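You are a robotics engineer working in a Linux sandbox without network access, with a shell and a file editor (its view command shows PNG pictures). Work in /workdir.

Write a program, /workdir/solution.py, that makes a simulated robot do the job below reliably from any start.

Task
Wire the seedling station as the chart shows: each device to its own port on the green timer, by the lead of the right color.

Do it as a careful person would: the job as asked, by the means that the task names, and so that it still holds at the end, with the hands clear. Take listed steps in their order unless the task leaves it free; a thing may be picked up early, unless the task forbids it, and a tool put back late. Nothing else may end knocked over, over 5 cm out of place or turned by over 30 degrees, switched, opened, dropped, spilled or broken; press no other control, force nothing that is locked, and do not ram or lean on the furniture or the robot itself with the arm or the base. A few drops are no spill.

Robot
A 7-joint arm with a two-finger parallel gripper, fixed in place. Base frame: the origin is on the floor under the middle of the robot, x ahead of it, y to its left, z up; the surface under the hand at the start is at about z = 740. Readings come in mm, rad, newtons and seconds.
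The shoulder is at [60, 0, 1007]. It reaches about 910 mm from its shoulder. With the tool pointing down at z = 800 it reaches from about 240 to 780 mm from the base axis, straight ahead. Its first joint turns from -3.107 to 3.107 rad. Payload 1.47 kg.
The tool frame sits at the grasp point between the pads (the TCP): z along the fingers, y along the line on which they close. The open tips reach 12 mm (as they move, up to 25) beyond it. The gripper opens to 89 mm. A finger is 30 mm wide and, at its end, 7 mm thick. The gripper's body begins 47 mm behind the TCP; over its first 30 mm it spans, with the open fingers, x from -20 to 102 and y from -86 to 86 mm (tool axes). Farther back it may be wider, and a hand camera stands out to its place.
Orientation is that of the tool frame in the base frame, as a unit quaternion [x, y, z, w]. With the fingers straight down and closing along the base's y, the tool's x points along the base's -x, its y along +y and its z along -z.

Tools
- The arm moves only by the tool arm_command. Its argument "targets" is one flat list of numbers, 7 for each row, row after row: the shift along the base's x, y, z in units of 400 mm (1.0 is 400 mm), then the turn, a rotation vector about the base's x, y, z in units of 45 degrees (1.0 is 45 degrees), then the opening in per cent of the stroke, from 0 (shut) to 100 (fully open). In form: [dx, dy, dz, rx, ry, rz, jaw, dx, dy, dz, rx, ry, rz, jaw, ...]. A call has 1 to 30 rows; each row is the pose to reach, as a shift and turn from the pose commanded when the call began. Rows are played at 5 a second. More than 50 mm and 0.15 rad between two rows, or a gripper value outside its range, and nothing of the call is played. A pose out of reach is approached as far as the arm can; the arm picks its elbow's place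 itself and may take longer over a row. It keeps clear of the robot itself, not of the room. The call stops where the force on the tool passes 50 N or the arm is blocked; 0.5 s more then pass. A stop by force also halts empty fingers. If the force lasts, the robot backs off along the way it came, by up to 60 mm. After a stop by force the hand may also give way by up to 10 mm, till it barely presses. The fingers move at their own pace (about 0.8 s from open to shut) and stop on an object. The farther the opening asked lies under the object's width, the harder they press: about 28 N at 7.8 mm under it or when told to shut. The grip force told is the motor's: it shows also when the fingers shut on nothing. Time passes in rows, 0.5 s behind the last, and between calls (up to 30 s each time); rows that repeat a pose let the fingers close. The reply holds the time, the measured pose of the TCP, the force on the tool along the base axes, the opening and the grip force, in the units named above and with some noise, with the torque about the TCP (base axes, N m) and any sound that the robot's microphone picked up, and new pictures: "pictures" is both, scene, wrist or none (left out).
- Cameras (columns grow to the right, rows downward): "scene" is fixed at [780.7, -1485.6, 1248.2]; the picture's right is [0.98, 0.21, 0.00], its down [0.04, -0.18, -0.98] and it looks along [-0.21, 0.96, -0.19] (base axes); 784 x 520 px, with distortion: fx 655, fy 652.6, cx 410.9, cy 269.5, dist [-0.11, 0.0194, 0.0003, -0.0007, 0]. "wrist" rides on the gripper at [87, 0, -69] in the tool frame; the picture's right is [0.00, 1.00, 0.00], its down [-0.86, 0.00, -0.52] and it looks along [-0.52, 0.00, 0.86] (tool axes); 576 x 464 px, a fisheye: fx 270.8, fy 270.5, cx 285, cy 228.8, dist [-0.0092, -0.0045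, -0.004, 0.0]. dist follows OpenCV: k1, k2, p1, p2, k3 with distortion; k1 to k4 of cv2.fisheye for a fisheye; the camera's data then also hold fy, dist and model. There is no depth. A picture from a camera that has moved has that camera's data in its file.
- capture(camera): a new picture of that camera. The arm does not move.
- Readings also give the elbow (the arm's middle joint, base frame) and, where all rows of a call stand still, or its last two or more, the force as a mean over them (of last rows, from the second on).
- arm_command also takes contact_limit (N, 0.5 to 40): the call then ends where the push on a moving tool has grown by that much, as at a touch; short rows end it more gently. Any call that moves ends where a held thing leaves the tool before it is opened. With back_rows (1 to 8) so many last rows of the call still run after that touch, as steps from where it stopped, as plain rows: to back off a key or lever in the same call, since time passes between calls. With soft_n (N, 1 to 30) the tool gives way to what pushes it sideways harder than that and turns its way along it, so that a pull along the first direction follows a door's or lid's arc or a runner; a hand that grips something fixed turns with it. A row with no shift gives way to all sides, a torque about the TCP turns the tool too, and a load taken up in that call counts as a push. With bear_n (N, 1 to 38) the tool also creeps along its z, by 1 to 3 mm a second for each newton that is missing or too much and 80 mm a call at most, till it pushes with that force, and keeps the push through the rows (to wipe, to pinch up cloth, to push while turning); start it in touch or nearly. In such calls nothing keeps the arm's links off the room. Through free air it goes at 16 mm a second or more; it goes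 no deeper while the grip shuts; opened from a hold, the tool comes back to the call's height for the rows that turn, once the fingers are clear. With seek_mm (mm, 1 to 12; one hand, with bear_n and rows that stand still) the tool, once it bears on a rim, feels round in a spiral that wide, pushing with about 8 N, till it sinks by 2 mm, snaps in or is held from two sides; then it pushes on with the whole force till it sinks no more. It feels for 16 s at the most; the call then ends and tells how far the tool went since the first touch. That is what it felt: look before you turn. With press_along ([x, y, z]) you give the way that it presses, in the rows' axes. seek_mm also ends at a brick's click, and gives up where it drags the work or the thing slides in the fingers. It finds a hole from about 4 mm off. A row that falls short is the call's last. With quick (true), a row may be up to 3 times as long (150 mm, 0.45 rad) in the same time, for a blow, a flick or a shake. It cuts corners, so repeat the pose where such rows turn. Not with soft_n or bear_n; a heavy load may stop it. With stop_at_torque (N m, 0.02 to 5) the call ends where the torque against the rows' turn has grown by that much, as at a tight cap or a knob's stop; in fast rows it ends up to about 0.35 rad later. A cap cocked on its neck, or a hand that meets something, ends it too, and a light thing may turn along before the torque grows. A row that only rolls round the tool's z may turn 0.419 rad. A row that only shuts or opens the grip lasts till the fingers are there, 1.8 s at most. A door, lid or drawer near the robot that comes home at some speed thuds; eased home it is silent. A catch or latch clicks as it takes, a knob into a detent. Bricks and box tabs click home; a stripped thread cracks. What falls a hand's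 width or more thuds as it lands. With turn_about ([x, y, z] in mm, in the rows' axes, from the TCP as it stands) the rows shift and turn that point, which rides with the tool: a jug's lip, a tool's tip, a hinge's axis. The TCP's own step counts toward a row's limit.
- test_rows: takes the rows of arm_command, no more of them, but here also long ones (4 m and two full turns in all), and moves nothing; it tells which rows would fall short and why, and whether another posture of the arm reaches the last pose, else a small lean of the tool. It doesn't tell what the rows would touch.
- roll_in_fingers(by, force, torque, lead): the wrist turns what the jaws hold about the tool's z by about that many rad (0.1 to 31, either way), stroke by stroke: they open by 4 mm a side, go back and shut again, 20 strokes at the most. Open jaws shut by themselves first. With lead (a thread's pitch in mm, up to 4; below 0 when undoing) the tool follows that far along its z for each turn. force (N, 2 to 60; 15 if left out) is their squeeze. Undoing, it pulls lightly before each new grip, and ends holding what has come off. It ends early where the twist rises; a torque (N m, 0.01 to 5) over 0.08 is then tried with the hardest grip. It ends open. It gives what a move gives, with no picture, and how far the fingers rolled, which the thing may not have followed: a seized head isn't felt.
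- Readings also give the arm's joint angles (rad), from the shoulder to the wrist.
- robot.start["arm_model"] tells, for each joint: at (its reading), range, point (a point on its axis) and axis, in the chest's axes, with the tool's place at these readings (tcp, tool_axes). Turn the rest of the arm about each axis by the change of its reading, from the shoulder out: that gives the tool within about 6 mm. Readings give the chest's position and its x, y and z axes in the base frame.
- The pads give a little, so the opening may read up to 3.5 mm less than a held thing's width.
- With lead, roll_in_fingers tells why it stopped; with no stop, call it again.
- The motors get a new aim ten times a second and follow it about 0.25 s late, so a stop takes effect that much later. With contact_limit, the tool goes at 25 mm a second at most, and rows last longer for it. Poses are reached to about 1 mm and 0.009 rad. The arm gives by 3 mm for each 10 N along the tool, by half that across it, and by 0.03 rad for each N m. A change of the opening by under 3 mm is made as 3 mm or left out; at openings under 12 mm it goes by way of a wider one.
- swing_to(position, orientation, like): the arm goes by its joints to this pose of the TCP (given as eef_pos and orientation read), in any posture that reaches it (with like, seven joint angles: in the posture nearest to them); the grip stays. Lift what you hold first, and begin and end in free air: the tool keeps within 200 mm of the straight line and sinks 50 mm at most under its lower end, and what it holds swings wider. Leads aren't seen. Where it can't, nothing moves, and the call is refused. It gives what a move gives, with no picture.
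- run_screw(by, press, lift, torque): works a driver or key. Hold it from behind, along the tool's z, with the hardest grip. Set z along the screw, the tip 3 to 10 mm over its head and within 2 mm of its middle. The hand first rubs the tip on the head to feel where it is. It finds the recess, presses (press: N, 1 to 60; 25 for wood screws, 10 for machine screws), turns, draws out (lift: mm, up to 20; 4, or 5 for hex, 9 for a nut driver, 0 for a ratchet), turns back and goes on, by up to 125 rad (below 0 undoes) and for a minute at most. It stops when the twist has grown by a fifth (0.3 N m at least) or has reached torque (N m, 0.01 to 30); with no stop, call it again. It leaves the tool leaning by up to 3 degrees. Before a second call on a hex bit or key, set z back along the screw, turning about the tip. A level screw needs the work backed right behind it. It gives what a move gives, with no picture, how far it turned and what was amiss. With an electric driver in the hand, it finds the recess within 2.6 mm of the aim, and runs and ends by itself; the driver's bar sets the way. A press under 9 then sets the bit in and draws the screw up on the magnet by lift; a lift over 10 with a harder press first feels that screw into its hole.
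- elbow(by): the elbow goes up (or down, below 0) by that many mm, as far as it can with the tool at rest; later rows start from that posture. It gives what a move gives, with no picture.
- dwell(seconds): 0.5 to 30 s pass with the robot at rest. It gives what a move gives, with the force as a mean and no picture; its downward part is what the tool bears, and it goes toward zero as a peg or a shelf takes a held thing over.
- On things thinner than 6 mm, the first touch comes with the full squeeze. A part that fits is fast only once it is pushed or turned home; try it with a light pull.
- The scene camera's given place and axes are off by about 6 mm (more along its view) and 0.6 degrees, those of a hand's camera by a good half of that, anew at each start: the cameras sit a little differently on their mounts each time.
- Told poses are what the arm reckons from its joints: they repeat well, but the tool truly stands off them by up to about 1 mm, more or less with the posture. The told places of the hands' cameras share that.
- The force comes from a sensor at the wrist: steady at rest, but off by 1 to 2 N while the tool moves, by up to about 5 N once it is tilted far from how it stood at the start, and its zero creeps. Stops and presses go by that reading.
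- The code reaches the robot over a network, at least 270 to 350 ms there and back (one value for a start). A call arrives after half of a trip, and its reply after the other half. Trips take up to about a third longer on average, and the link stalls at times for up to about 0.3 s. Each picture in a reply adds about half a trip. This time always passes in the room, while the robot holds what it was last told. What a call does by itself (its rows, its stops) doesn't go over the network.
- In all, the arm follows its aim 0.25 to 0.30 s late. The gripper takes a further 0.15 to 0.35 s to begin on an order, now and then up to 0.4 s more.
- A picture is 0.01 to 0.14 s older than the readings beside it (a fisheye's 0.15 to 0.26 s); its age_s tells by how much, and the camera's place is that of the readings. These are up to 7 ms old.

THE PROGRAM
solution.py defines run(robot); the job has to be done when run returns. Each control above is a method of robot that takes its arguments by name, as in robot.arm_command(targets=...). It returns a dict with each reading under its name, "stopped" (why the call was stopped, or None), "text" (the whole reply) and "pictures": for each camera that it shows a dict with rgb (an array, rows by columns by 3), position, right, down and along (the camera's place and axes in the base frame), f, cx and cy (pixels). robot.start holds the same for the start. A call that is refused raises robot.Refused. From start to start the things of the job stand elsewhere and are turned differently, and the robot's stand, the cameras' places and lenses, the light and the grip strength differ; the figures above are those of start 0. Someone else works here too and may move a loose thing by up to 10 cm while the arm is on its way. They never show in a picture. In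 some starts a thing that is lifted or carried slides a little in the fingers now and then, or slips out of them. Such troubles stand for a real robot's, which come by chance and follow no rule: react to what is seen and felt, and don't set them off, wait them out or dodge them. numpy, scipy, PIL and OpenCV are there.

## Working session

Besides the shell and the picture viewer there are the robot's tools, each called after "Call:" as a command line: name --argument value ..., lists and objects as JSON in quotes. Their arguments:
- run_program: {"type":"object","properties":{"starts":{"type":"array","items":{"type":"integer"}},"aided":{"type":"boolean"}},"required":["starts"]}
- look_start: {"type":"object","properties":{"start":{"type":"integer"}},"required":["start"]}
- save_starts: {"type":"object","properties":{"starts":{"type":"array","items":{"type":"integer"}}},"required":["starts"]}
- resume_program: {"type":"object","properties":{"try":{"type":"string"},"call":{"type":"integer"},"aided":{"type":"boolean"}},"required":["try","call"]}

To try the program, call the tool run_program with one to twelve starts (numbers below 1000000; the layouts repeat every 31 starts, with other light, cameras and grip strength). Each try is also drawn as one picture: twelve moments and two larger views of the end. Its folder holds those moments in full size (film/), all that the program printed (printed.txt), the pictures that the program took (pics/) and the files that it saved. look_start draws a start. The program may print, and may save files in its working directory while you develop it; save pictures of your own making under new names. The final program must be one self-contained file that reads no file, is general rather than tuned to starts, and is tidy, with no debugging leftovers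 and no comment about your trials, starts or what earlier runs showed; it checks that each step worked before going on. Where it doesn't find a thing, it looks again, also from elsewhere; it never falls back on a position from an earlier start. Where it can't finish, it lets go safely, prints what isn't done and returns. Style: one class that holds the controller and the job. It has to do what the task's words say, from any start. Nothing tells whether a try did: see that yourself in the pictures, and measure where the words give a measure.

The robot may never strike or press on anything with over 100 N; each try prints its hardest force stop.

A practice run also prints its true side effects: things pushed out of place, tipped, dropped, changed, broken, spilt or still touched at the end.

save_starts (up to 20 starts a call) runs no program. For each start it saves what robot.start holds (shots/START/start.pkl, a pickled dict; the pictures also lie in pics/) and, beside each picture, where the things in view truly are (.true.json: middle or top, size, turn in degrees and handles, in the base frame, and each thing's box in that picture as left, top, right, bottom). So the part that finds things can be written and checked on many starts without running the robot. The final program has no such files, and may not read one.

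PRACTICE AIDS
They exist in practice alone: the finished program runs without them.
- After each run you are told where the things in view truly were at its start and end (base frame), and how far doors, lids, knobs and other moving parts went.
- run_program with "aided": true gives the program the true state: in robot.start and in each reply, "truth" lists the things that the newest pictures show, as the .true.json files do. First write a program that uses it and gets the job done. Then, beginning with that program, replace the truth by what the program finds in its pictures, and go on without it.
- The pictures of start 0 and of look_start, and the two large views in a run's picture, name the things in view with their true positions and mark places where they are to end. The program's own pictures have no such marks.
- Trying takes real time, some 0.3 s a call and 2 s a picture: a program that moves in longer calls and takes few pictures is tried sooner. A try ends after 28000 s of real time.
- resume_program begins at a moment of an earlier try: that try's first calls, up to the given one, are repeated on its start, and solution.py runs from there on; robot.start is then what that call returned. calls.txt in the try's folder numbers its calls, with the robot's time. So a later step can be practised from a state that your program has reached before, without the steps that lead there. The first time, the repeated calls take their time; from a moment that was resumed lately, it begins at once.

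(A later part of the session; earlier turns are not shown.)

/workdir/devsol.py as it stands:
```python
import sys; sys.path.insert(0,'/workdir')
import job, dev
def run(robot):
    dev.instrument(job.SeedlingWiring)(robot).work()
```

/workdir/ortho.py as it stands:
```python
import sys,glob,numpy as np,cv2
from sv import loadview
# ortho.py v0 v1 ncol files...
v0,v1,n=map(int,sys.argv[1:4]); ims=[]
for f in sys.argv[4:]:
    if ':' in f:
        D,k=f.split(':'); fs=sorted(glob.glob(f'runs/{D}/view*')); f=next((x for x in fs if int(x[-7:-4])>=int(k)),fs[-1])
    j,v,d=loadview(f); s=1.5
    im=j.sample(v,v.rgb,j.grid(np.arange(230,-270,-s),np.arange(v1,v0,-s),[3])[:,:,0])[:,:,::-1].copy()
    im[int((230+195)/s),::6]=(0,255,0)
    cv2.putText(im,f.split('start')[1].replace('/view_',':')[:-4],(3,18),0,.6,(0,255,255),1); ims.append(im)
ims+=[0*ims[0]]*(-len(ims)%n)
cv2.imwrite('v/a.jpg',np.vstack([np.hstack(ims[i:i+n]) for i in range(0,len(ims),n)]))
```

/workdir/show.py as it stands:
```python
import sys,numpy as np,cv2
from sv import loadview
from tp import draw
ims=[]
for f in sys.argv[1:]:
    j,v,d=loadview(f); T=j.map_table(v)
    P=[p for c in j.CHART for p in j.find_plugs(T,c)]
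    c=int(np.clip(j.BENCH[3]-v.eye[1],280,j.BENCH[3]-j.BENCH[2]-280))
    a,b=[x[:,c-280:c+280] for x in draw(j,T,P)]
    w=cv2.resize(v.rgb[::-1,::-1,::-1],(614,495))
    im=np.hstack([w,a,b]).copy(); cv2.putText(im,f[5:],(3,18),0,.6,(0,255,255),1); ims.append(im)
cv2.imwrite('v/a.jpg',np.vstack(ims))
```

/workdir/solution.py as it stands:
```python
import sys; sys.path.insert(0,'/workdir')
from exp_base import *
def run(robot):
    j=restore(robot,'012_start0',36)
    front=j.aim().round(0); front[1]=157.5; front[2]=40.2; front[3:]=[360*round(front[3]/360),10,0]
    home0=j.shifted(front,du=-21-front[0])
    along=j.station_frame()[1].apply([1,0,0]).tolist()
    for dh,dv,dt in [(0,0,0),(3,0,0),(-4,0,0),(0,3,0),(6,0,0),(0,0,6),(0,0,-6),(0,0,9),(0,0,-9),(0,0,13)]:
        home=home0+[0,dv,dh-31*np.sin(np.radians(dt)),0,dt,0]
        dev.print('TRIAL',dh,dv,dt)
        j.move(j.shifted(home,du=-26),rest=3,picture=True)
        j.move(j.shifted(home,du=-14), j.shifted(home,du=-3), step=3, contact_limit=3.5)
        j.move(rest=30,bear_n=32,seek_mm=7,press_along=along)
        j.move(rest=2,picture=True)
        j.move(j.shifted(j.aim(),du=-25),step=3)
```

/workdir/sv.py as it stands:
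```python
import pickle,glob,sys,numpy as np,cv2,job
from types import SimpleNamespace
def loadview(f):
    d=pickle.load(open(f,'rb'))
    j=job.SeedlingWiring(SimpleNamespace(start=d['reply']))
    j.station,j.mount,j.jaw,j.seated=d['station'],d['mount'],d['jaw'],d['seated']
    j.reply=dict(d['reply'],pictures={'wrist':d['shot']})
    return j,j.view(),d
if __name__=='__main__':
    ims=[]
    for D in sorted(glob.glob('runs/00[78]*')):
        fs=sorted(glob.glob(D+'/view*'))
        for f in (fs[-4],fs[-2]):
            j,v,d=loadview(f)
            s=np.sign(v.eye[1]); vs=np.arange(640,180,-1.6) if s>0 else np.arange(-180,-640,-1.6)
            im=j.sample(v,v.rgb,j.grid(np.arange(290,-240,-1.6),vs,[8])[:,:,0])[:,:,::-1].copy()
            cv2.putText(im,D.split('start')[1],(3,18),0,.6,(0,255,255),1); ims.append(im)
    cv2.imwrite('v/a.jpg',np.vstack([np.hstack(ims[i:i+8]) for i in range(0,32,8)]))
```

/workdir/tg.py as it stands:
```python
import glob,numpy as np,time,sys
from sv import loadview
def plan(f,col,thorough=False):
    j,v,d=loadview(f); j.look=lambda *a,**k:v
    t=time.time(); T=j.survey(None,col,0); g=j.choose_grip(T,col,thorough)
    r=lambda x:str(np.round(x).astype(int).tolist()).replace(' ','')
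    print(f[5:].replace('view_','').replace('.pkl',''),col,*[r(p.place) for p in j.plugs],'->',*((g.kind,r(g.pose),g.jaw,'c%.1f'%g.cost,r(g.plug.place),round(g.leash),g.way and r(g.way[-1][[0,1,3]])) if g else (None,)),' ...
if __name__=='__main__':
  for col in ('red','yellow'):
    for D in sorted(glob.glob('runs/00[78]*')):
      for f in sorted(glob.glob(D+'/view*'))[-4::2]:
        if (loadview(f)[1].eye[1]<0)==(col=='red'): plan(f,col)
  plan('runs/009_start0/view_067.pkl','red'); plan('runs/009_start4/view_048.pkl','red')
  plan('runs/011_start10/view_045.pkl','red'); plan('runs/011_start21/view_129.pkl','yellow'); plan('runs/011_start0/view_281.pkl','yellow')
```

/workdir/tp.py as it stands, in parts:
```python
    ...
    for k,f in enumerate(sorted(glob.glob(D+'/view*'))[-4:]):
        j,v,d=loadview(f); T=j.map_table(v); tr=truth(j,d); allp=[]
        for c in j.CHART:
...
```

```bash
cd /workdir && sed -i 's/T=j.map_table(v)/T=j.map_table(v); T.view=v/' tp.py show.py && python tg.py 2>&1 | cut -c1-150; cp devsol.py solution.py
```

```text
007_start0/007 red [103,-360,3] [101,-313,5] -> direct [97,-360,9,3,15,0] 32.0 c5.0 [103,-360,3] 0 None 0.9s
007_start17/007 red [131,-330,-4] [133,-283,-3] -> cord [-42,-355,5,17,0,0] 22.0 c10.5 [131,-330,-4] 177 [-150,-475,40] 2.1s
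007_start19/007 red -> cord [-70,-362,5,340,0,0] 22.0 c12.9 [107,-254,38] 232 [-200,-475,-15] 0.7s
007_start2/010 red [123,-276,339] -> cord [4,-366,5,35,0,0] 22.0 c9.7 [123,-276,339] 164 [-100,-450,36] 0.9s
008_start1/007 red [177,-306,346] [166,-352,346] -> cord [-28,-355,5,2,0,0] 22.0 c10.1 [166,-352,346] 198 [-150,-450,21] 2.4s
008_start10/007 red [176,-291,20] [186,-339,16] -> cord [12,-408,5,21,0,0] 22.0 c9.8 [186,-339,16] 187 [-175,-500,24] 1.7s
008_start14/007 red [84,-360,334] [105,-317,335] -> cord [-56,-341,5,11,0,0] 22.0 c9.2 [84,-360,334] 145 [-200,-325,12] 1.8s
008_start16/007 red [114,-318,333] [136,-276,334] -> None 1.7s
008_start20/010 red [142,-296,14] [131,-249,15] -> cord [-42,-362,5,19,0,0] 22.0 c10.1 [142,-296,14] 197 [-175,-450,26] 2.3s
008_start21/007 red [126,-363,-4] [129,-316,-4] -> direct [120,-363,9,-4,15,0] 32.0 c5.4 [126,-363,-4] 0 None 0.7s
008_start22/007 red [124,-270,-12] -> cord [13,-365,5,40,0,0] 22.0 c9.9 [124,-270,-12] 162 [-50,-475,50] 1.1s
008_start25/007 red [129,-248,-6] [125,-295,-4] -> cord [-42,-362,5,24,0,0] 22.0 c9.8 [125,-295,-4] 189 [-200,-425,23] 1.6s
008_start26/007 red [186,-372,29] -> cord [41,-406,5,4,0,0] 22.0 c8.7 [186,-372,29] 152 [-25,-400,-3] 0.8s
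008_start29/007 red [216,-256,3] -> cord [-41,-346,5,103,0,0] 22.0 c11.4 [216,-256,3] 286 [-175,-525,121] 1.4s
008_start4/007 red [125,-288,11] [132,-335,10] -> cord [-28,-366,5,15,0,0] 22.0 c10.1 [132,-335,10] 164 [-150,-400,18] 1.7s
008_start5/007 red [133,-270,13] -> cord [-71,-308,5,10,0,0] 22.0 c10.7 [133,-270,13] 210 [-125,-500,46] 0.9s
007_start0/010 yellow [108,333,338] [94,288,331] -> direct [103,335,9,338,15,0] 32.0 c4.7 [108,333,338] 0 None 0.6s
007_start17/010 yellow [153,297,15] [136,343,21] -> direct [131,340,9,21,15,0] 32.0 c5.5 [136,343,21] 0 None 0.6s
007_start19/010 yellow [-9,333,328] [-31,295,322] -> direct [-35,299,9,322,15,0] 32.0 c2.1 [-31,295,322] 0 None 0.5s
007_start2/007 yellow [103,334,9] [112,287,8] -> direct [97,333,13,9,15,0] 32.0 c5.6 [103,334,9] 0 None 0.5s
008_start1/010 yellow [7,366,332] [-16,324,332] -> direct [-21,327,9,332,15,0] 32.0 c2.0 [-16,324,332] 0 None 0.5s
008_start10/010 yellow [135,337,35] [162,297,29] -> plug [135,337,8,215,-12,0] 26.0 c10.9 [135,337,35] 0 [-50,325,215] 2.9s
008_start14/010 yellow [105,319,-2] [105,367,1] -> direct [99,319,9,-2,15,0] 32.0 c3.4 [105,319,-2] 0 None 0.5s
008_start16/010 yellow [96,301,16] [81,347,18] -> direct [75,345,9,18,15,0] 32.0 c5.3 [81,347,18] 0 None 0.6s
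008_start20/007 yellow [157,347,330] [134,306,334] -> direct [128,309,9,334,15,0] 32.0 c3.0 [134,306,334] 0 None 0.5s
008_start21/010 yellow [47,378,9] [55,330,8] -> direct [41,377,13,9,15,0] 32.0 c4.9 [47,378,9] 0 None 0.6s
008_start22/010 yellow [142,302,24] [120,344,24] -> direct [115,341,8,24,10,0] 32.0 c6.1 [120,344,24] 0 None 0.6s
008_start25/010 yellow [-35,337,3] [-31,289,0] -> direct [-37,289,9,0,15,0] 32.0 c2.4 [-31,289,0] 0 None 0.5s
008_start26/010 yellow [139,341,30] [164,299,24] -> plug [139,341,7,5,6,0] 38.5 c10.4 [139,341,30] 0 [100,375,365] 3.2s
008_start29/010 yellow [157,311,350] [154,359,349] -> direct [151,312,9,350,15,0] 32.0 c2.1 [157,311,350] 0 None 0.5s
008_start4/010 yellow [141,349,13] [154,302,9] -> direct [135,347,9,13,15,0] 32.0 c4.5 [141,349,13] 0 None 0.6s
008_start5/010 yellow [97,321,349] [89,274,348] -> cord [-9,352,5,341,0,0] 22.0 c9.3 [97,321,349] 112 [-125,375,344] 2.7s
009_start0/067 red [97,-313,-7] -> plug [114,-315,9,-7,0,12] 26.0 c9.6 [97,-313,-7] 0 [100,-400,-7] 1.0s
009_start4/048 red [99,-315,352] [62,-334,322] -> plug [76,-345,9,502,6,-6] 26.0 c12.0 [62,-334,322] 0 [75,-400,142] 2.2s
011_start10/045 red [57,-386,16] -> direct [51,-388,13,16,15,0] 32.0 c1.5 [57,-386,16] 0 None 0.4s
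011_start21/129 yellow [44,379,10] [52,333,11] -> direct [38,378,13,10,15,0] 32.0 c4.0 [44,379,10] 0 None 0.6s
011_start0/281 yellow [-96,180,60] -> direct [-99,175,13,60,15,0] 32.0 c2.8 [-96,180,60] 0 None 0.7s
```

Call:
run_program --starts '[4,10,19,17,25,29,5,26,1,14,3,6]' --aided true

```text
start 4: the program ran to its end; ended at 824 s after 306 calls; force stops 0; side effects: none; picture: runs/014_start4/film.png
truly, at the start (base frame, mm): red lead middle [584.0, 148.0, 743.0]; yellow lead middle [163.0, 654.0, 748.0]; yellow plug middle [214.0, 751.0, 748.0], turned -31.0 degrees; yellow plug middle [255.0, 726.0, 748.0], turned -31.0 degrees; blue lead middle [581.0, 40.0, 744.0]; blue plug middle [678.0, 97.0, 748.0], turned -68.0 degrees; blue plug middle [695.0, 57.0, 748.0], turned -71.0 degrees; white lead middle [-12.0, 542.0, 740.0]; white plug middle [79.0, 666.0, 748.0], turned -45.0 degrees; white plug middle [113.0, 632.0, 748.0], turned -45.0 degrees
truly, at the end (base frame, mm): red lead middle [251.0, 389.0, 760.0]; red plug middle [182.0, 559.0, 780.0], turned -44.0 degrees; red plug middle [403.0, 337.0, 780.0], turned -48.0 degrees; yellow lead middle [279.0, 424.0, 761.0]; yellow plug middle [238.0, 502.0, 780.0], turned -45.0 degrees; yellow plug middle [331.0, 410.0, 780.0], turned -45.0 degrees; blue lead middle [339.0, 314.0, 762.0]; blue plug middle [459.0, 281.0, 780.0], turned -47.0 degrees; blue plug middle [367.0, 372.0, 780.0], turned -45.0 degrees; white lead middle [330.0, 263.0, 758.0]; white plug middle [517.0, 224.0, 780.0], turned -45.0 degrees; white plug middle [294.0, 447.0, 780.0], turned -45.0 degrees

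start 10: the program ran to its end; ended at 1028 s after 346 calls; force stops 0; side effects: none; picture: runs/014_start10/film.png
truly, at the start (base frame, mm): red lead middle [650.0, 177.0, 743.0]; red plug middle [691.0, 325.0, 748.0], turned -25.0 degrees; red plug middle [735.0, 304.0, 748.0], turned -25.0 degrees; yellow lead middle [183.0, 642.0, 745.0]; yellow plug middle [217.0, 738.0, 748.0], turned -12.0 degrees; yellow plug middle [264.0, 728.0, 748.0], turned -12.0 degrees; blue lead middle [695.0, 184.0, 744.0]; blue plug middle [800.0, 240.0, 748.0], turned -69.0 degrees; blue plug middle [804.0, 191.0, 748.0], turned -71.0 degrees; white lead middle [45.0, 641.0, 742.0]; white plug middle [97.0, 786.0, 748.0], turned -29.0 degrees; white plug middle [139.0, 763.0, 748.0], turned -29.0 degrees
truly, at the end (base frame, mm): red lead middle [264.0, 370.0, 757.0]; red plug middle [404.0, 337.0, 780.0], turned -46.0 degrees; red plug middle [182.0, 559.0, 780.0], turned -44.0 degrees; yellow lead middle [272.0, 457.0, 767.0]; yellow plug middle [238.0, 502.0, 780.0], turned -44.0 degrees; yellow plug middle [330.0, 410.0, 780.0], turned -45.0 degrees; blue lead middle [345.0, 282.0, 764.0]; blue plug middle [460.0, 281.0, 780.0], turned -46.0 degrees; blue plug middle [367.0, 373.0, 780.0], turned -45.0 degrees; white lead middle [326.0, 261.0, 757.0]; white plug middle [516.0, 223.0, 780.0], turned -45.0 degrees; white plug middle [294.0, 447.0, 780.0], turned -45.0 degrees

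start 19: the program ran to its end; ended at 842 s after 306 calls; force stops 0; side effects: none; picture: runs/014_start19/film.png
truly, at the start (base frame, mm): red lead middle [769.0, 168.0, 744.0]; red plug middle [817.0, 313.0, 748.0], turned -58.0 degrees; red plug middle [842.0, 272.0, 748.0], turned -58.0 degrees; yellow lead middle [192.0, 554.0, 744.0]; yellow plug middle [296.0, 598.0, 748.0], turned -79.0 degrees; yellow plug middle [307.0, 556.0, 748.0], turned -83.0 degrees; blue lead middle [763.0, 40.0, 743.0]; blue plug middle [857.0, 105.0, 748.0], turned -68.0 degrees; blue plug middle [875.0, 61.0, 748.0], turned -68.0 degrees; white lead middle [177.0, 627.0, 742.0]; white plug middle [294.0, 727.0, 748.0], turned -58.0 degrees; white plug middle [318.0, 686.0, 748.0], turned -61.0 degrees
truly, at the end (base frame, mm): red lead middle [415.0, 345.0, 766.0]; red plug middle [358.0, 523.0, 779.0], turned -44.0 degrees; red plug middle [580.0, 301.0, 780.0], turned -46.0 degrees; yellow lead middle [404.0, 353.0, 760.0]; yellow plug middle [507.0, 375.0, 779.0], turned -46.0 degrees; yellow plug middle [415.0, 467.0, 780.0], turned -45.0 degrees; blue lead middle [517.0, 252.0, 764.0]; blue plug middle [636.0, 245.0, 780.0], turned -46.0 degrees; blue plug middle [544.0, 337.0, 779.0], turned -45.0 degrees; white lead middle [503.0, 227.0, 759.0]; white plug middle [693.0, 189.0, 780.0], turned -45.0 degrees; white plug middle [470.0, 411.0, 780.0], turned -45.0 degrees

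start 17: the program ran to its end; ended at 1016 s after 338 calls; force stops 0; side effects: none; picture: runs/014_start17/film.png
truly, at the start (base frame, mm): red lead middle [423.0, -445.0, 742.0]; red plug middle [573.0, -403.0, 748.0], turned -93.0 degrees; red plug middle [571.0, -451.0, 748.0], turned -93.0 degrees; yellow lead middle [475.0, 181.0, 744.0]; yellow plug middle [576.0, 223.0, 748.0], turned -71.0 degrees; yellow plug middle [592.0, 177.0, 748.0], turned -71.0 degrees; blue lead middle [323.0, -530.0, 743.0]; blue plug middle [431.0, -568.0, 748.0], turned -121.0 degrees; blue plug middle [406.0, -609.0, 748.0], turned -121.0 degrees; white lead middle [343.0, 277.0, 742.0]; white plug middle [472.0, 359.0, 748.0], turned -67.0 degrees; white plug middle [492.0, 315.0, 748.0], turned -67.0 degrees
truly, at the end (base frame, mm): red lead middle [323.0, -43.0, 756.0]; red plug middle [424.0, -198.0, 780.0], turned -90.0 degrees; red plug middle [423.0, 117.0, 780.0], turned -90.0 degrees; yellow lead middle [380.0, -1.0, 766.0]; yellow plug middle [423.0, 36.0, 780.0], turned -89.0 degrees; yellow plug middle [423.0, -94.0, 780.0], turned 89.0 degrees; blue lead middle [358.0, -174.0, 761.0]; blue plug middle [423.0, -276.0, 780.0], turned -92.0 degrees; blue plug middle [424.0, -146.0, 780.0], turned -90.0 degrees; white lead middle [320.0, -200.0, 757.0]; white plug middle [424.0, -357.0, 780.0], turned -90.0 degrees; white plug middle [423.0, -42.0, 780.0], turned -89.0 degrees

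start 25: the program ran to its end; ended at 816 s after 292 calls; force stops 0; side effects: none; picture: runs/014_start25/film.png
truly, at the start (base frame, mm): red lead middle [583.0, 104.0, 743.0]; red plug middle [628.0, 250.0, 748.0], turned -50.0 degrees; red plug middle [659.0, 213.0, 748.0], turned -50.0 degrees; yellow lead middle [40.0, 445.0, 742.0]; yellow plug middle [95.0, 545.0, 748.0], turned -41.0 degrees; yellow plug middle [132.0, 514.0, 748.0], turned -41.0 degrees; blue lead middle [591.0, -84.0, 742.0]; blue plug middle [638.0, 21.0, 748.0], turned -37.0 degrees; blue plug middle [676.0, -8.0, 748.0], turned -37.0 degrees; white lead middle [43.0, 729.0, 742.0]; white plug middle [183.0, 792.0, 748.0], turned -75.0 degrees; white plug middle [196.0, 746.0, 748.0], turned -75.0 degrees; wiring chart middle [613.0, 470.0, 873.0], turned -44.0 degrees
truly, at the end (base frame, mm): red lead middle [241.0, 310.0, 768.0]; red plug middle [181.0, 488.0, 780.0], turned -44.0 degrees; red plug middle [404.0, 266.0, 780.0], turned -45.0 degrees; yellow lead middle [224.0, 317.0, 760.0]; yellow plug middle [330.0, 339.0, 780.0], turned -46.0 degrees; yellow plug middle [238.0, 432.0, 780.0], turned -44.0 degrees; blue lead middle [344.0, 200.0, 763.0]; blue plug middle [460.0, 210.0, 780.0], turned -46.0 degrees; blue plug middle [367.0, 302.0, 780.0], turned -45.0 degrees; white lead middle [330.0, 192.0, 762.0]; white plug middle [517.0, 153.0, 780.0], turned -45.0 degrees; white plug middle [294.0, 376.0, 780.0], turned -44.0 degrees

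start 29: the program ran to its end; ended at 852 s after 310 calls; force stops 0; side effects: none; picture: runs/014_start29/film.png
truly, at the start (base frame, mm): red lead middle [596.0, 196.0, 742.0]; red plug middle [658.0, 340.0, 748.0], turned -41.0 degrees; red plug middle [694.0, 308.0, 748.0], turned -41.0 degrees; yellow lead middle [114.0, 653.0, 743.0]; yellow plug middle [190.0, 739.0, 748.0], turned -54.0 degrees; yellow plug middle [218.0, 700.0, 748.0], turned -54.0 degrees; blue lead middle [688.0, 93.0, 743.0]; blue plug middle [738.0, 196.0, 748.0], turned -38.0 degrees; blue plug middle [776.0, 166.0, 748.0], turned -38.0 degrees; white lead middle [-82.0, 549.0, 741.0]; white plug middle [-19.0, 689.0, 748.0], turned -33.0 degrees; white plug middle [21.0, 662.0, 748.0], turned -33.0 degrees; wiring chart middle [656.0, 592.0, 873.0], turned -44.0 degrees
truly, at the end (base frame, mm): red lead middle [184.0, 339.0, 759.0]; red plug middle [369.0, 301.0, 780.0], turned -45.0 degrees; red plug middle [146.0, 524.0, 780.0], turned -45.0 degrees; yellow lead middle [189.0, 354.0, 759.0]; yellow plug middle [295.0, 374.0, 780.0], turned -46.0 degrees; yellow plug middle [203.0, 467.0, 780.0], turned -44.0 degrees; blue lead middle [310.0, 233.0, 762.0]; blue plug middle [424.0, 245.0, 780.0], turned -45.0 degrees; blue plug middle [331.0, 337.0, 780.0], turned -45.0 degrees; white lead middle [296.0, 228.0, 760.0]; white plug middle [481.0, 189.0, 780.0], turned -45.0 degrees; white plug middle [258.0, 411.0, 780.0], turned -45.0 degrees

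start 5: the program ran to its end; ended at 903 s after 329 calls; force stops 0; side effects: none; picture: runs/014_start5/film.png
truly, at the start (base frame, mm): red lead middle [689.0, 133.0, 743.0]; red plug middle [752.0, 273.0, 748.0], turned -33.0 degrees; red plug middle [792.0, 246.0, 748.0], turned -33.0 degrees; yellow lead middle [224.0, 590.0, 743.0]; yellow plug middle [309.0, 664.0, 748.0], turned -56.0 degrees; yellow plug middle [336.0, 624.0, 748.0], turned -56.0 degrees; blue lead middle [697.0, 18.0, 743.0]; blue plug middle [803.0, 61.0, 748.0], turned -80.0 degrees; blue plug middle [811.0, 14.0, 748.0], turned -80.0 degrees; white lead middle [143.0, 712.0, 742.0]; white plug middle [276.0, 788.0, 748.0], turned -69.0 degrees; white plug middle [293.0, 743.0, 748.0], turned -69.0 degrees
truly, at the end (base frame, mm): red lead middle [327.0, 337.0, 759.0]; red plug middle [510.0, 301.0, 780.0], turned -45.0 degrees; red plug middle [287.0, 524.0, 780.0], turned -45.0 degrees; yellow lead middle [331.0, 354.0, 760.0]; yellow plug middle [436.0, 374.0, 780.0], turned -46.0 degrees; yellow plug middle [344.0, 467.0, 780.0], turned -44.0 degrees; blue lead middle [449.0, 241.0, 762.0]; blue plug middle [565.0, 245.0, 780.0], turned -46.0 degrees; blue plug middle [474.0, 338.0, 780.0], turned -44.0 degrees; white lead middle [435.0, 227.0, 759.0]; white plug middle [623.0, 188.0, 779.0], turned -45.0 degrees; white plug middle [400.0, 411.0, 780.0], turned -44.0 degrees

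start 26: the program ran to its end; ended at 870 s after 316 calls; force stops 0; side effects: none; picture: runs/014_start26/film.png
truly, at the start (base frame, mm): red lead middle [618.0, 117.0, 742.0]; red plug middle [674.0, 249.0, 748.0], turned -15.0 degrees; red plug middle [721.0, 236.0, 748.0], turned -15.0 degrees; yellow lead middle [149.0, 609.0, 744.0]; yellow plug middle [184.0, 707.0, 748.0], turned -14.0 degrees; yellow plug middle [230.0, 695.0, 748.0], turned -14.0 degrees; blue lead middle [641.0, 17.0, 743.0]; blue plug middle [685.0, 122.0, 748.0], turned -35.0 degrees; blue plug middle [724.0, 95.0, 748.0], turned -35.0 degrees; white lead middle [-134.0, 617.0, 742.0]; white plug middle [-23.0, 724.0, 748.0], turned -55.0 degrees; white plug middle [4.0, 684.0, 748.0], turned -55.0 degrees
truly, at the end (base frame, mm): red lead middle [189.0, 341.0, 755.0]; red plug middle [368.0, 301.0, 779.0], turned -45.0 degrees; red plug middle [146.0, 524.0, 780.0], turned -45.0 degrees; yellow lead middle [228.0, 403.0, 755.0]; yellow plug middle [202.0, 466.0, 780.0], turned -44.0 degrees; yellow plug middle [295.0, 374.0, 780.0], turned -45.0 degrees; blue lead middle [311.0, 232.0, 760.0]; blue plug middle [425.0, 245.0, 780.0], turned -45.0 degrees; blue plug middle [332.0, 338.0, 780.0], turned -45.0 degrees; white lead middle [297.0, 228.0, 760.0]; white plug middle [481.0, 189.0, 780.0], turned -45.0 degrees; white plug middle [258.0, 411.0, 780.0], turned -45.0 degrees

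start 1: the program ran to its end; ended at 799 s after 274 calls; force stops 0; side effects: none; picture: runs/014_start1/film.png
truly, at the start (base frame, mm): red lead middle [673.0, 119.0, 742.0]; red plug middle [773.0, 241.0, 748.0], turned -60.0 degrees; red plug middle [797.0, 200.0, 748.0], turned -60.0 degrees; yellow lead middle [76.0, 541.0, 743.0]; yellow plug middle [177.0, 595.0, 748.0], turned -74.0 degrees; yellow plug middle [190.0, 549.0, 748.0], turned -74.0 degrees; blue lead middle [739.0, -38.0, 743.0]; blue plug middle [795.0, 62.0, 748.0], turned -41.0 degrees; blue plug middle [831.0, 30.0, 748.0], turned -41.0 degrees; white lead middle [146.0, 632.0, 742.0]; white plug middle [291.0, 683.0, 748.0], turned -80.0 degrees; white plug middle [300.0, 635.0, 748.0], turned -80.0 degrees
truly, at the end (base frame, mm): red lead middle [303.0, 309.0, 761.0]; red plug middle [252.0, 488.0, 779.0], turned -44.0 degrees; red plug middle [474.0, 266.0, 779.0], turned -46.0 degrees; yellow lead middle [298.0, 318.0, 758.0]; yellow plug middle [400.0, 339.0, 780.0], turned -46.0 degrees; yellow plug middle [309.0, 432.0, 780.0], turned -44.0 degrees; blue lead middle [414.0, 205.0, 761.0]; blue plug middle [530.0, 210.0, 780.0], turned -47.0 degrees; blue plug middle [438.0, 302.0, 780.0], turned -44.0 degrees; white lead middle [385.0, 212.0, 759.0]; white plug middle [587.0, 154.0, 780.0], turned -45.0 degrees; white plug middle [364.0, 376.0, 780.0], turned -45.0 degrees

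start 14: the program ran to its end; ended at 828 s after 305 calls; force stops 0; side effects: none; picture: runs/014_start14/film.png
truly, at the start (base frame, mm): red lead middle [654.0, 35.0, 742.0]; red plug middle [765.0, 148.0, 748.0], turned -71.0 degrees; red plug middle [781.0, 103.0, 748.0], turned -71.0 degrees; yellow lead middle [220.0, 536.0, 743.0]; yellow plug middle [282.0, 632.0, 748.0], turned -45.0 degrees; yellow plug middle [316.0, 598.0, 748.0], turned -45.0 degrees; blue lead middle [746.0, -99.0, 743.0]; blue plug middle [797.0, 3.0, 748.0], turned -39.0 degrees; blue plug middle [834.0, -27.0, 748.0], turned -39.0 degrees; white lead middle [102.0, 491.0, 742.0]; white plug middle [175.0, 627.0, 748.0], turned -37.0 degrees; white plug middle [213.0, 598.0, 748.0], turned -37.0 degrees
truly, at the end (base frame, mm): red lead middle [326.0, 270.0, 758.0]; red plug middle [510.0, 231.0, 779.0], turned -46.0 degrees; red plug middle [287.0, 453.0, 779.0], turned -44.0 degrees; yellow lead middle [332.0, 284.0, 759.0]; yellow plug middle [436.0, 304.0, 779.0], turned -45.0 degrees; yellow plug middle [344.0, 397.0, 780.0], turned -45.0 degrees; blue lead middle [446.0, 195.0, 762.0]; blue plug middle [565.0, 175.0, 779.0], turned -46.0 degrees; blue plug middle [474.0, 267.0, 780.0], turned -45.0 degrees; white lead middle [437.0, 156.0, 756.0]; white plug middle [623.0, 118.0, 779.0], turned -45.0 degrees; white plug middle [400.0, 341.0, 780.0], turned -44.0 degrees

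start 3: the program ran to its end; ended at 844 s after 297 calls; force stops 0; side effects: none; picture: runs/014_start3/film.png
truly, at the start (base frame, mm): red lead middle [628.0, 85.0, 743.0]; red plug middle [716.0, 216.0, 748.0], turned -73.0 degrees; red plug middle [730.0, 170.0, 748.0], turned -73.0 degrees; yellow lead middle [218.0, 594.0, 743.0]; yellow plug middle [304.0, 669.0, 748.0], turned -61.0 degrees; yellow plug middle [327.0, 627.0, 748.0], turned -61.0 degrees; blue lead middle [698.0, 20.0, 743.0]; blue plug middle [767.0, 112.0, 748.0], turned -49.0 degrees; blue plug middle [798.0, 75.0, 748.0], turned -49.0 degrees; white lead middle [83.0, 522.0, 742.0]; white plug middle [115.0, 672.0, 748.0], turned -21.0 degrees; white plug middle [160.0, 655.0, 748.0], turned -21.0 degrees
truly, at the end (base frame, mm): red lead middle [314.0, 310.0, 762.0]; red plug middle [252.0, 488.0, 780.0], turned -45.0 degrees; red plug middle [474.0, 266.0, 780.0], turned -47.0 degrees; yellow lead middle [295.0, 325.0, 760.0]; yellow plug middle [401.0, 339.0, 780.0], turned -45.0 degrees; yellow plug middle [309.0, 431.0, 780.0], turned -44.0 degrees; blue lead middle [411.0, 217.0, 762.0]; blue plug middle [530.0, 210.0, 780.0], turned -46.0 degrees; blue plug middle [438.0, 302.0, 779.0], turned -45.0 degrees; white lead middle [389.0, 204.0, 756.0]; white plug middle [587.0, 154.0, 780.0], turned -45.0 degrees; white plug middle [363.0, 375.0, 780.0], turned -45.0 degrees

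start 6: the program ran to its end; ended at 806 s after 294 calls; force stops 0; side effects: none; picture: runs/014_start6/film.png
truly, at the start (base frame, mm): red lead middle [570.0, 164.0, 742.0]; red plug middle [649.0, 300.0, 748.0], turned -51.0 degrees; red plug middle [679.0, 263.0, 748.0], turned -51.0 degrees; yellow lead middle [68.0, 628.0, 742.0]; yellow plug middle [163.0, 694.0, 748.0], turned -71.0 degrees; yellow plug middle [179.0, 649.0, 748.0], turned -71.0 degrees; blue lead middle [643.0, -20.0, 743.0]; blue plug middle [656.0, 94.0, 748.0], turned -19.0 degrees; blue plug middle [701.0, 78.0, 748.0], turned -19.0 degrees; white lead middle [-103.0, 641.0, 742.0]; white plug middle [34.0, 711.0, 748.0], turned -72.0 degrees; white plug middle [49.0, 665.0, 748.0], turned -72.0 degrees
truly, at the end (base frame, mm): red lead middle [187.0, 342.0, 755.0]; red plug middle [369.0, 301.0, 780.0], turned -45.0 degrees; red plug middle [146.0, 524.0, 780.0], turned -45.0 degrees; yellow lead middle [246.0, 383.0, 758.0]; yellow plug middle [202.0, 466.0, 780.0], turned -44.0 degrees; yellow plug middle [295.0, 375.0, 780.0], turned -45.0 degrees; blue lead middle [310.0, 233.0, 761.0]; blue plug middle [424.0, 245.0, 780.0], turned -46.0 degrees; blue plug middle [332.0, 338.0, 780.0], turned -45.0 degrees; white lead middle [296.0, 227.0, 760.0]; white plug middle [480.0, 188.0, 780.0], turned -45.0 degrees; white plug middle [258.0, 411.0, 780.0], turned -44.0 degrees
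```

```bash
cd /workdir && for d in runs/014_start*; do python br.py $d | grep -v -E "^#[0-9]+ x[23] \([a-z]+,direct,[^ ]* s[0-9.]+\)  plug_in=True$|^$" | sed 's/np.float64//g; s/ insert=True//' | grep -v -E "^#[0-9]+ x[23] \([a-z]+,direct,[^ ]* s[0-9.]+\)  plug_in=True$" | sed "s/'[a-zA-Z ]*': //g" | cut -c1-260; done
```

```text
== runs/014_start1
#67 x2 (red,cord,[-28,-356,4,-177,0,0],22,c8.7p[164,-352,346],m0.82 s0.27,197,to,[-150,-450,202]) 
{(1.0), (2.0), (2.0), (2.0), (1.0), (2.0), (2.0), (1.0)} inspect=True (+0 looks, #274)
== runs/014_start10
#9 x2 (yellowp[136,336,8,213,-12,0],26,c9.4p[136,336,33],m0.82 s0.43,0,to,[-50,325,214]) 
#21 x2 (yellow,direct,[-35,360,13,60,15,0],32,c3.9p[-32,365,60],m0.81 s0.19)  [#48 insert [-66,114,206,0,15,14]F[-0,0,0] w26.8 out of reach, approached as far as the arm can: row 12 (row 12: the arm would meet the rob] [#50 insert [-68,111,215,0,15,14]F[-0,0,0
#58 x2 (yellowp[144,289,8,207,-12,0],26,c7.2p[160,297,27],m0.83 s0.31,0,to,[75,375,207]) 
#102 x2 (red,cord,[13,-407,4,21,0,0],22,c9.3p[192,-335,20],m0.84 s0.18,194,to,[-75,-500,33])  take=False
#109 x2 (red,cord,[-28,-421,4,18,0,0],22,c9.9p[191,-336,19],m0.84 s0.20,237,to,[-200,-525,24]) 
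#153 x2 (red,direct,[10,-412,13,19,15,0],32,c1.1p[16,-410,19],m0.82 s0.19)  [#179 insert [-66,185,199,0,15,17]F[0,0,0] w26.8 out of reach, approached as far as the arm can: row 14 (row 14: the arm would meet the rob] [#180 insert [-38,218,97,0,15,17]F[0,-0,0] 
#195 x7 (blue,direct,[-140,-123,9,269,15,0],32,c2.9p[-140,-129,269],m0.84 s0.22)  plug_in=True
#240 x16 (bluep[-198,-108,5,415,0,0],38,c7.4p[-198,-108,260],m0.85 s0.19,0,to,[-100,-375,56]) 
{(1.0), (2.0), (1.0), (1.0), (1.0), (2.0), (1.0), (2.0)} inspect=True (+0 looks, #346)
== runs/014_start14
#42 x2 (yellow,cord,[-70,297,4,17,0,0],22,c6.8p[-6,320,19],m0.82 s0.22,69,to,[-125,275,379]) 
#84 x2 (red,cord,[-28,-337,4,179,0,0],22,c8.1p[85,-360,334],m0.84 s0.24,118,to,[-150,-350,191]) 
#101 x2 (red,cord,[-55,-283,4,338,0,0],22,c9.1p[102,-316,338],m0.82 s0.31,164,to,[-200,-250,-22]) 
{(1.0), (2.0), (0.0), (2.0), (1.0), (1.0), (1.0), (1.0)} inspect=True (+0 looks, #305)
== runs/014_start17
#73 x20 (yellowp[152,283,8,206,-12,0],38,c8.3p[152,283,1],m0.78 s0.16,0,to,[100,375,206]) 
#113 x2 (red,cord,[-42,-355,4,16,0,0],22,c9.0p[132,-330,-2],m0.84 s0.30,179,to,[-150,-450,34]) 
#272 x2 (white,direct,[-38,442,9,46,15,0],32,c0.1p[-34,447,46],m0.85 s0.18)  plug_in=True [#315 reseat [-42,156,40,-0,15,3]F[0,0,0] w16.0 heard: pop] insert=True reseat=
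{(7.0), (1.0), (-1.0), (0.0), (-1.0), (-1.0), (1.0), (-1.0)} inspect=False
{(0.0), (-1.0), (0.0), (0.0), (-1.0), (2.0), (-1.0), (0.0)} inspect=True (+0 looks, #338)
== runs/014_start19
#72 x2 (red,cord,[-69,-363,4,337,0,0],22,c11.9p[145,-284,345],m0.64 s0.13,244,to,[-200,-450,-16]) 
#145 x2 (blue,cord,[-153,-451,4,174,0,0],22,c7.3p[-81,-454,357],m0.65 s0.27,73,to,[-200,-450,174])  [#158  [-121,-400,149,154,7,0]F[-0,-0,0] w25.5 out of reach, approached as far as the arm can: row 22 (row 22: the arm is stretched; shor]
#160 x3 (bluep[-144,-451,5,179,0,0],26,c6.9p[-126,-451,-0],m0.76 s0.32,0,to,[-100,-400,180])  [#172  [-98,-376,149,160,7,-0]F[-0,-0,0] w32.0 out of reach, approached as far as the arm can: row 22 (row 22: the arm is stretched; shor]
{(1.0), (2.0), (1.0), (2.0), (0.0), (0.0), (1.0), (0.0)} inspect=True (+0 looks, #306)
== runs/014_start25
#68 x2 (red,cord,[-42,-362,4,22,0,0],22,c8.4p[127,-295,-4],m0.78 s0.07,189,to,[-175,-400,20]) 
#113 x2 (redp[8,-316,13,478,24,-6],26,c7.9p[8,-316,298],m0.77 s0.32,0,to,[-50,-350,119]) 
#216 x2 (white,cord,[28,488,4,334,0,0],22,c7.9p[177,406,330],m0.83 s0.25,171,to,[-50,425,361]) 
{(1.0), (2.0), (1.0), (2.0), (0.0), (1.0), (1.0), (0.0)} inspect=True (+0 looks, #292)
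== runs/014_start26
#8 x2 (yellowp[139,340,6,186,-6,0],38,c9.1p[139,340,31],m0.82 s0.41,0,to,[100,375,187]) 
#21 x2 (yellow,direct,[109,373,9,42,15,0],32,c4.6p[113,378,42],m0.83 s0.21)  plug_in=True [#48  [-30,291,205,32,6,5]F[-0,0,0] w26.7 out of reach, approached as far as the arm can: row 7 (row 7: the arm would meet the robot]
#51 x2 (yellowp[39,346,5,247,0,0],26,c4.8p[39,346,67],m0.80 s0.36,0,to,[0,400,248]) 
#67 x2 (yellow,direct,[-1,393,8,81,10,0],32,c2.2p[-0,399,81],m0.84 s0.25)  [#68 take [-3,386,45,81,10,0]F[-0,-0,-1] w32.3 stops so far: 1 | stopped in row 3: the arm was blocked (arm near the robot's body)] take=False
#101 x2 (red,cord,[41,-406,4,4,0,0],22,c7.5p[186,-373,29],m0.80 s0.26,152,to,[-25,-425,5]) 
#114 x2 (red,cord,[112,-355,4,11,0,0],22,c9.1p[161,-332,30],m0.81 s0.16,55,to,[0,-400,8]) 
#156 x2 (red,direct,[20,-388,9,345,15,0],32,c0.4p[26,-390,345],m0.83 s0.22)  [#182 insert [-48,206,132,-0,15,18]F[-1,0,-0] w26.7 out of reach, approached as far as the arm can: row 9 (row 9: the arm would meet the robot] [#183 insert [-34,222,83,-0,14,18]F[-0,
{(2.0), (2.0), (2.0), (2.0), (1.0), (1.0), (2.0), (1.0)} inspect=True (+0 looks, #316)
== runs/014_start29
#39 x2 (yellow,cord,[-70,277,4,10,0,0],22,c6.9p[-6,294,16],m0.83 s0.21,66,to,[-125,275,363]) 
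#81 x2 (red,cord,[-14,-362,4,-173,0,0],22,c9.5p[216,-303,3],m0.84 s0.26,242,to,[-200,-475,196]) 
#126 x2 (red,direct,[-1,-382,9,329,15,0],32,c0.6p[3,-385,329],m0.81 s0.22)  [#152 insert [-49,207,131,0,15,18]F[0,0,0] w26.8 out of reach, approached as far as the arm can: row 7 (row 7: the arm would meet the robot] [#153 insert [-36,223,82,0,15,17]F[-0,0,-0]
#161 x2 (blue,cord,[97,-420,4,2,0,0],22,c9.8p[169,-413,8],m0.84 s0.21,72,to,[50,-425,2]) 
#175 x2 (blue,cord,[97,-474,4,16,0,0],22,c7.5p[175,-461,5],m0.85 s0.20,80,to,[50,-500,25]) 
{(0.0), (2.0), (1.0), (2.0), (1.0), (2.0), (1.0), (0.0)} inspect=True (+0 looks, #310)
== runs/014_start3
#38 x2 (yellow,cord,[-70,279,4,10,0,0],22,c7.9p[36,306,16],m0.83 s0.37,110,to,[-150,275,365]) 
#83 x2 (red,cord,[-56,-335,4,33,0,0],22,c8.2p[94,-324,332],m0.83 s0.34,163,to,[-200,-375,40]) 
#129 x2 (redp[-27,-314,5,468,0,0],26,c5.9p[-27,-314,288],m0.81 s0.32,0,to,[-75,-325,108]) 
{(-1.0), (0.0), (1.0), (1.0), (0.0), (1.0), (2.0), (0.0)} inspect=True (+0 looks, #297)
== runs/014_start4
#70 x2 (red,cord,[-27,-366,4,16,0,0],22,c8.7p[129,-335,9],m0.83 s0.13,160,to,[-150,-400,18]) 
#112 x2 (redp[-26,-305,9,336,18,0],26,c8.5p[-9,-313,336],m0.84 s0.13,0,to,[-50,-250,-19]) 
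#124 x2 (red,direct,[-36,-253,9,333,15,0],32,c2.5p[-31,-256,333],m0.85 s0.13)  [#151 insert [-67,186,197,0,15,17]F[-0,0,0] w26.9 out of reach, approached as far as the arm can: row 13 (row 13: the arm would meet the rob] [#152 insert [-43,212,115,0,15,17]F[-0,
#168 x8 (blue,direct,[-130,-171,9,263,15,0],32,c4.5p[-131,-177,263],m0.81 s0.22)  plug_in=True
#200 x5 (bluep[-178,-161,5,259,0,0],26,c5.2p[-178,-161,259],m0.84 s0.33,0,to,[-125,-150,259]) 
{(1.0), (1.0), (0.0), (1.0), (1.0), (1.0), (1.0), (1.0)} inspect=True (+0 looks, #306)
== runs/014_start5
#14 x2 (yellow,cord,[-13,353,4,335,0,0],22,c7.6p[97,319,349],m0.85 s0.31,116,to,[-75,425,317]) 
#27 x2 (yellow,direct,[11,356,9,329,15,0],32,c3.0p[17,353,329],m0.81 s0.23)  take=False
#34 x2 (yellow,direct,[12,356,9,329,15,0],26,c8.0p[17,353,329],m0.82 s0.28)  take=False
#41 x2 (yellowp[2,361,5,330,0,0],26,c7.0p[18,352,330],m0.82 s0.24,0,to,[0,400,330]) 
#115 x2 (red,cord,[-41,-352,4,12,0,0],22,c8.5p[135,-318,10],m0.72 s0.13,181,to,[-150,-450,29]) 
#253 x2 (white,cord,[14,444,4,341,0,0],22,c7.5p[144,385,334],m0.83 s0.27,142,to,[-50,400,364]) 
{(0.0), (2.0), (-1.0), (-1.0), (-1.0), (0.0), (1.0), (0.0)} inspect=True (+0 looks, #329)
== runs/014_start6
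#71 x2 (red,cord,[-28,-356,4,6,0,0],22,c8.8p[173,-325,-6],m0.81 s0.13,208,to,[-200,-425,14]) 
#113 x2 (red,direct,[-32,-364,9,321,15,0],32,c0.4p[-27,-368,321],m0.84 s0.22)  [#122 plug_in [-120,-26,70,28,14,-0]F[-0,-0,0] w16.0 out of reach, approached as far as the arm can: row 3 (row 3: the arm would meet the robot] [#124 plug_in [-128,-79,106,17,14,-0
#141 x2 (red,direct,[-95,-127,9,21,15,0],32,c0.7p[-90,-125,21],m0.84 s0.20)  [#167 insert [-48,207,130,-0,15,18]F[-1,-0,0] w26.8 out of reach, approached as far as the arm can: row 8 (row 8: the arm would meet the robot] [#168 insert [-32,223,76,0,15,18]F[-1,-
{(0.0), (0.0), (-1.0), (0.0), (-1.0), (-1.0), (0.0), (0.0)} inspect=True (+0 looks, #294)
```

```bash
cd /workdir && python ortho.py -620 -80 5 014_start10:100 014_start10:121 014_start10:152 014_start10:186 014_start10:195 014_start4:68 014_start4:82 014_start4:110 014_start4:124 014_start4:160; grep -h -E "^  #(100|122|153|167|186) " runs/014_start10/log.txt | grep -o -E "^  #[0-9]+|[rb]\[[^ ]*" | tr '\n' ' '
```

```text
  #100   #122 r[-5,-379,8]/26/90 r[11,-415,8]/37/89 b[135,-429,8]/4/90 b[140,-467,8]/3/90   #153 r[-17,-78,40]/-0/90 r[17,-410,8]/20/89 b[135,-429,8]/4/90 b[135,-466,8]/-0/90   #167 r[-17,-78,40]/-0/91 r[-34,237,41]/1/89 b[-140,-135,8]/-89/90 b[-191,-118,8]/-93/90   #186 
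```

View /workdir/v/a.jpg

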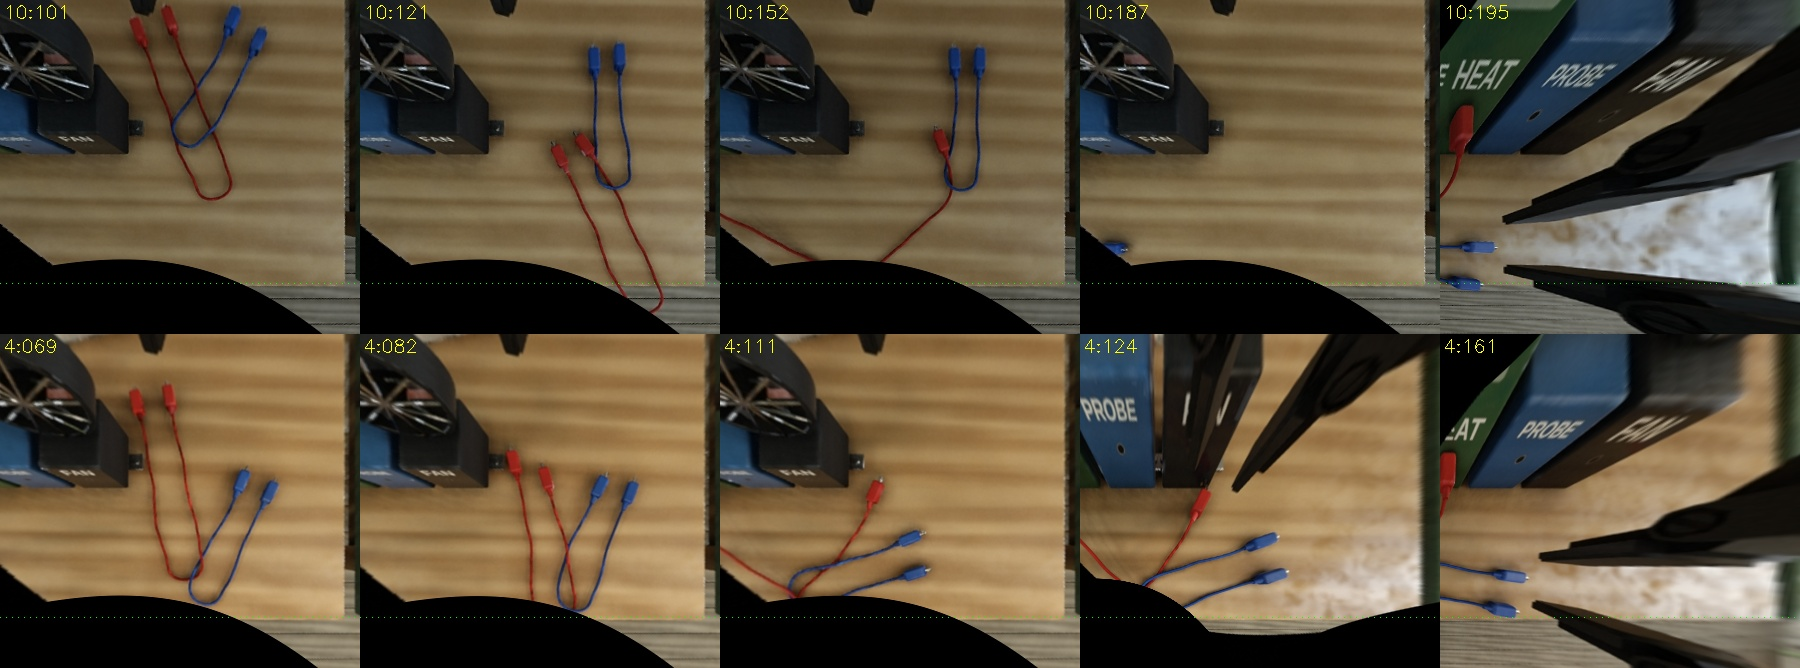

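```bash
cd /workdir && f(){ grep -h -E "^  #($2) " runs/014_start$1/log.txt | sed 's/; the commanded.*//; s/TRUE.*//; s/arm_ t=[0-9.]* //; s/F=\[[^]]*\] //; s/out of reach, approached as far as the arm can: row [0-9]* //; s/\.[0-9],/,/g' | cut -c1-170; echo; }; f 6 '11[3-9]|12[0-9]|13[0-3]'; f 29 '13[0-9]|15[2-8]'; f 26 '4[7-9]|5[01]|6[6-9]'
```

```text
  #113 at=[-44, -357, 67, -38, 15, 0.2] w=32.4 q137=1,-1,2.8 PIC 
  #114 at=[-37, -361, 34, -38, 15, 0.2] w=32.4 q137=1,-0,2.7  
  #115 at=[-31, -364, 9, -38, 14, -0.2] w=32.4 q137=1,-0,2.6  
  #116 at=[-32, -364, 9, -38, 14, -0.1] w=16.0 q137=1,-0,2.6  
  #117 at=[-44, -355, 67, -38, 14, -0.1] w=16.0 q137=1,-1,2.8  
  #118 at=[-44, -354, 67, -38, 14, -0.2] w=16.0 q137=1,-1,2.8  
  #119 at=[-120, -355, 69, -38, 14, -0.1] w=16.0 q137=1,-1,2.8  
  #120 at=[-119, -216, 70, -18, 15, 0.3] w=16.0 q137=2,-2,2.4  
  #121 at=[-119, -76, 69, 16, 14, -0.2] w=16.0 q137=2,-2,2.0  
  #122 at=[-120, -26, 70, 28, 14, -0.2] w=16.0 q137=3,-2,1.9  (row 3: the arm would meet the robot's body; short by 10.0 mm and 0.035 rad)
  #123 at=[-120, -77, 70, 17, 14, 0.1] w=16.0 q137=2,-2,1.9  
  #124 at=[-128, -79, 106, 17, 14, -0.0] w=16.0 q137=3,-2,2.1  (row 2: the arm would meet the robot's body; short by 12.0 mm and 0.0 rad)
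  #125 at=[-120, -76, 70, 17, 15, 0.1] w=16.0 q137=2,-2,1.9  
  #126 at=[-130, -80, 109, 17, 15, 0.1] w=16.0 q137=3,-2,2.1  (row 2: the arm would meet the robot's body; short by 4.0 mm and 0.0 rad)
  #127 at=[-120, -76, 70, 17, 14, 0.2] w=16.0 q137=2,-2,1.9  
  #128 at=[-120, -76, 70, 17, 14, 0.2] w=16.0 q137=2,-2,1.9  
  #129 at=[-120, -76, 70, 17, 14, 0.2] w=16.0 q137=2,-2,1.9 PIC 
  #130 at=[-120, -76, 70, 17, 14, 0.2] w=16.0 q137=2,-2,1.9  
  #131 at=[-109, -100, 70, 17, 15, 0.1] w=16.0 q137=2,-2,1.9  
  #132 at=[-99, -125, 70, 17, 14, -0.2] w=16.0 q137=2,-2,1.9  
  #133 at=[-100, -124, 10, 17, 14, -0.3] w=16.0 q137=2,-1,1.9  

  #130 at=[-15, -374, 67, -31, 14, 0.1] w=16.1 q137=0,-0,2.9  
  #131 at=[-14, -375, 67, -31, 14, 0.1] w=16.1 q137=0,-0,2.9  
  #132 at=[-120, -374, 70, -31, 15, 0.1] w=16.1 q137=0,-0,2.8  
  #133 at=[-119, -231, 70, -23, 15, 0.0] w=16.1 q137=0,-0,3.1  
  #134 at=[-120, -85, 70, 11, 14, 0.2] w=16.1 q137=0,0,2.6  
  #135 at=[-120, 57, 69, 48, 15, -0.2] w=16.1 q137=1,0,2.3  
  #136 at=[-119, 201, 70, 68, 14, -0.1] w=16.1 q137=1,0,2.3  
  #137 at=[-54, 227, 68, 0, 15, 18.1] w=16.1 q137=2,-0,3.1  
  #138 at=[-54, 227, 68, 0, 15, 18.0] w=16.1 q137=2,-0,3.1  
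  #139 at=[-46, 235, 40, -0, 14, 17.9] w=16.1 q137=2,-0,2.9  
  #152 at=[-49, 207, 131, 0, 15, 18.0] w=26.8 q137=3,-1,3.0  (row 7: the arm would meet the robot's body; short by 4.0 mm and 0.0 rad)
  #153 at=[-36, 223, 82, 0, 15, 17.9] w=26.8 q137=2,-1,2.9  (row 5: the arm would meet the robot's body; short by 11.0 mm and 0.0 rad)
  #154 at=[-49, 207, 131, 0, 15, 17.9] w=9.9 q137=3,-1,3.0  (row 5: the arm would meet the robot's body; short by 4.0 mm and 0.0 rad)
  #155 at=[-34, 224, 77, 0, 15, 17.9] w=9.9 q137=2,-1,2.9  (row 5: the arm would meet the robot's body; short by 6.0 mm and 0.0 rad)
  #156 at=[-48, 207, 129, 0, 15, 17.9] w=44.7 q137=3,-1,3.0  (row 5: the arm would meet the robot's body; short by 6.0 mm and 0.0 rad)
  #157 at=[-36, 223, 81, 0, 15, 17.9] w=44.7 q137=2,-1,2.9  (row 5: the arm would meet the robot's body; short by 11.0 mm and 0.0 rad)
  #158 elbo t=439.2 at=[-36, 223, 81, 0, 15, 17.9] w=44.7 q137=2,-1,3.0  out of reach, approached as far as the arm can: row 1

  #47 elbo t=139.8 at=[-73, 112, 227, 0, 14, 13.9] w=26.7 q137=0,0,3.0  out of reach, approached as far as the arm can: row 1
  #48 at=[-30, 291, 205, 32, 6, 5.9] w=26.7 q137=-0,2,2.9  (row 7: the arm would meet the robot's body; short by 17.0 mm and 0.052 rad)
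  #49 at=[-30, 291, 205, 32, 6, 6.0] w=26.7 q137=-0,2,2.9 PIC 
  #50 at=[40, 347, 110, -112, 0, 0.2] w=26.7 q137=-1,2,-0.7  
  #51 at=[40, 346, 65, -112, -0, -0.2] w=26.7 q137=-1,2,-0.7 PIC 
  #66 at=[-3, 388, 131, 163, 7, 0.3] w=32.3 q137=1,-0,0.9  
  #67 at=[-4, 383, 66, 81, 10, -0.0] w=32.3 q137=2,-0,2.1 PIC 
  #68 at=[-3, 386, 45, 81, 10, 0.1] w=32.3 q137=1,-0,2.1  stops so far: 1 | stopped in row 3: the arm was blocked (arm near the robot's body)
  #69 at=[-6, 353, 238, 81, 10, -0.0] w=32.3 q137=2,-0,2.2  stops so far: 1
```

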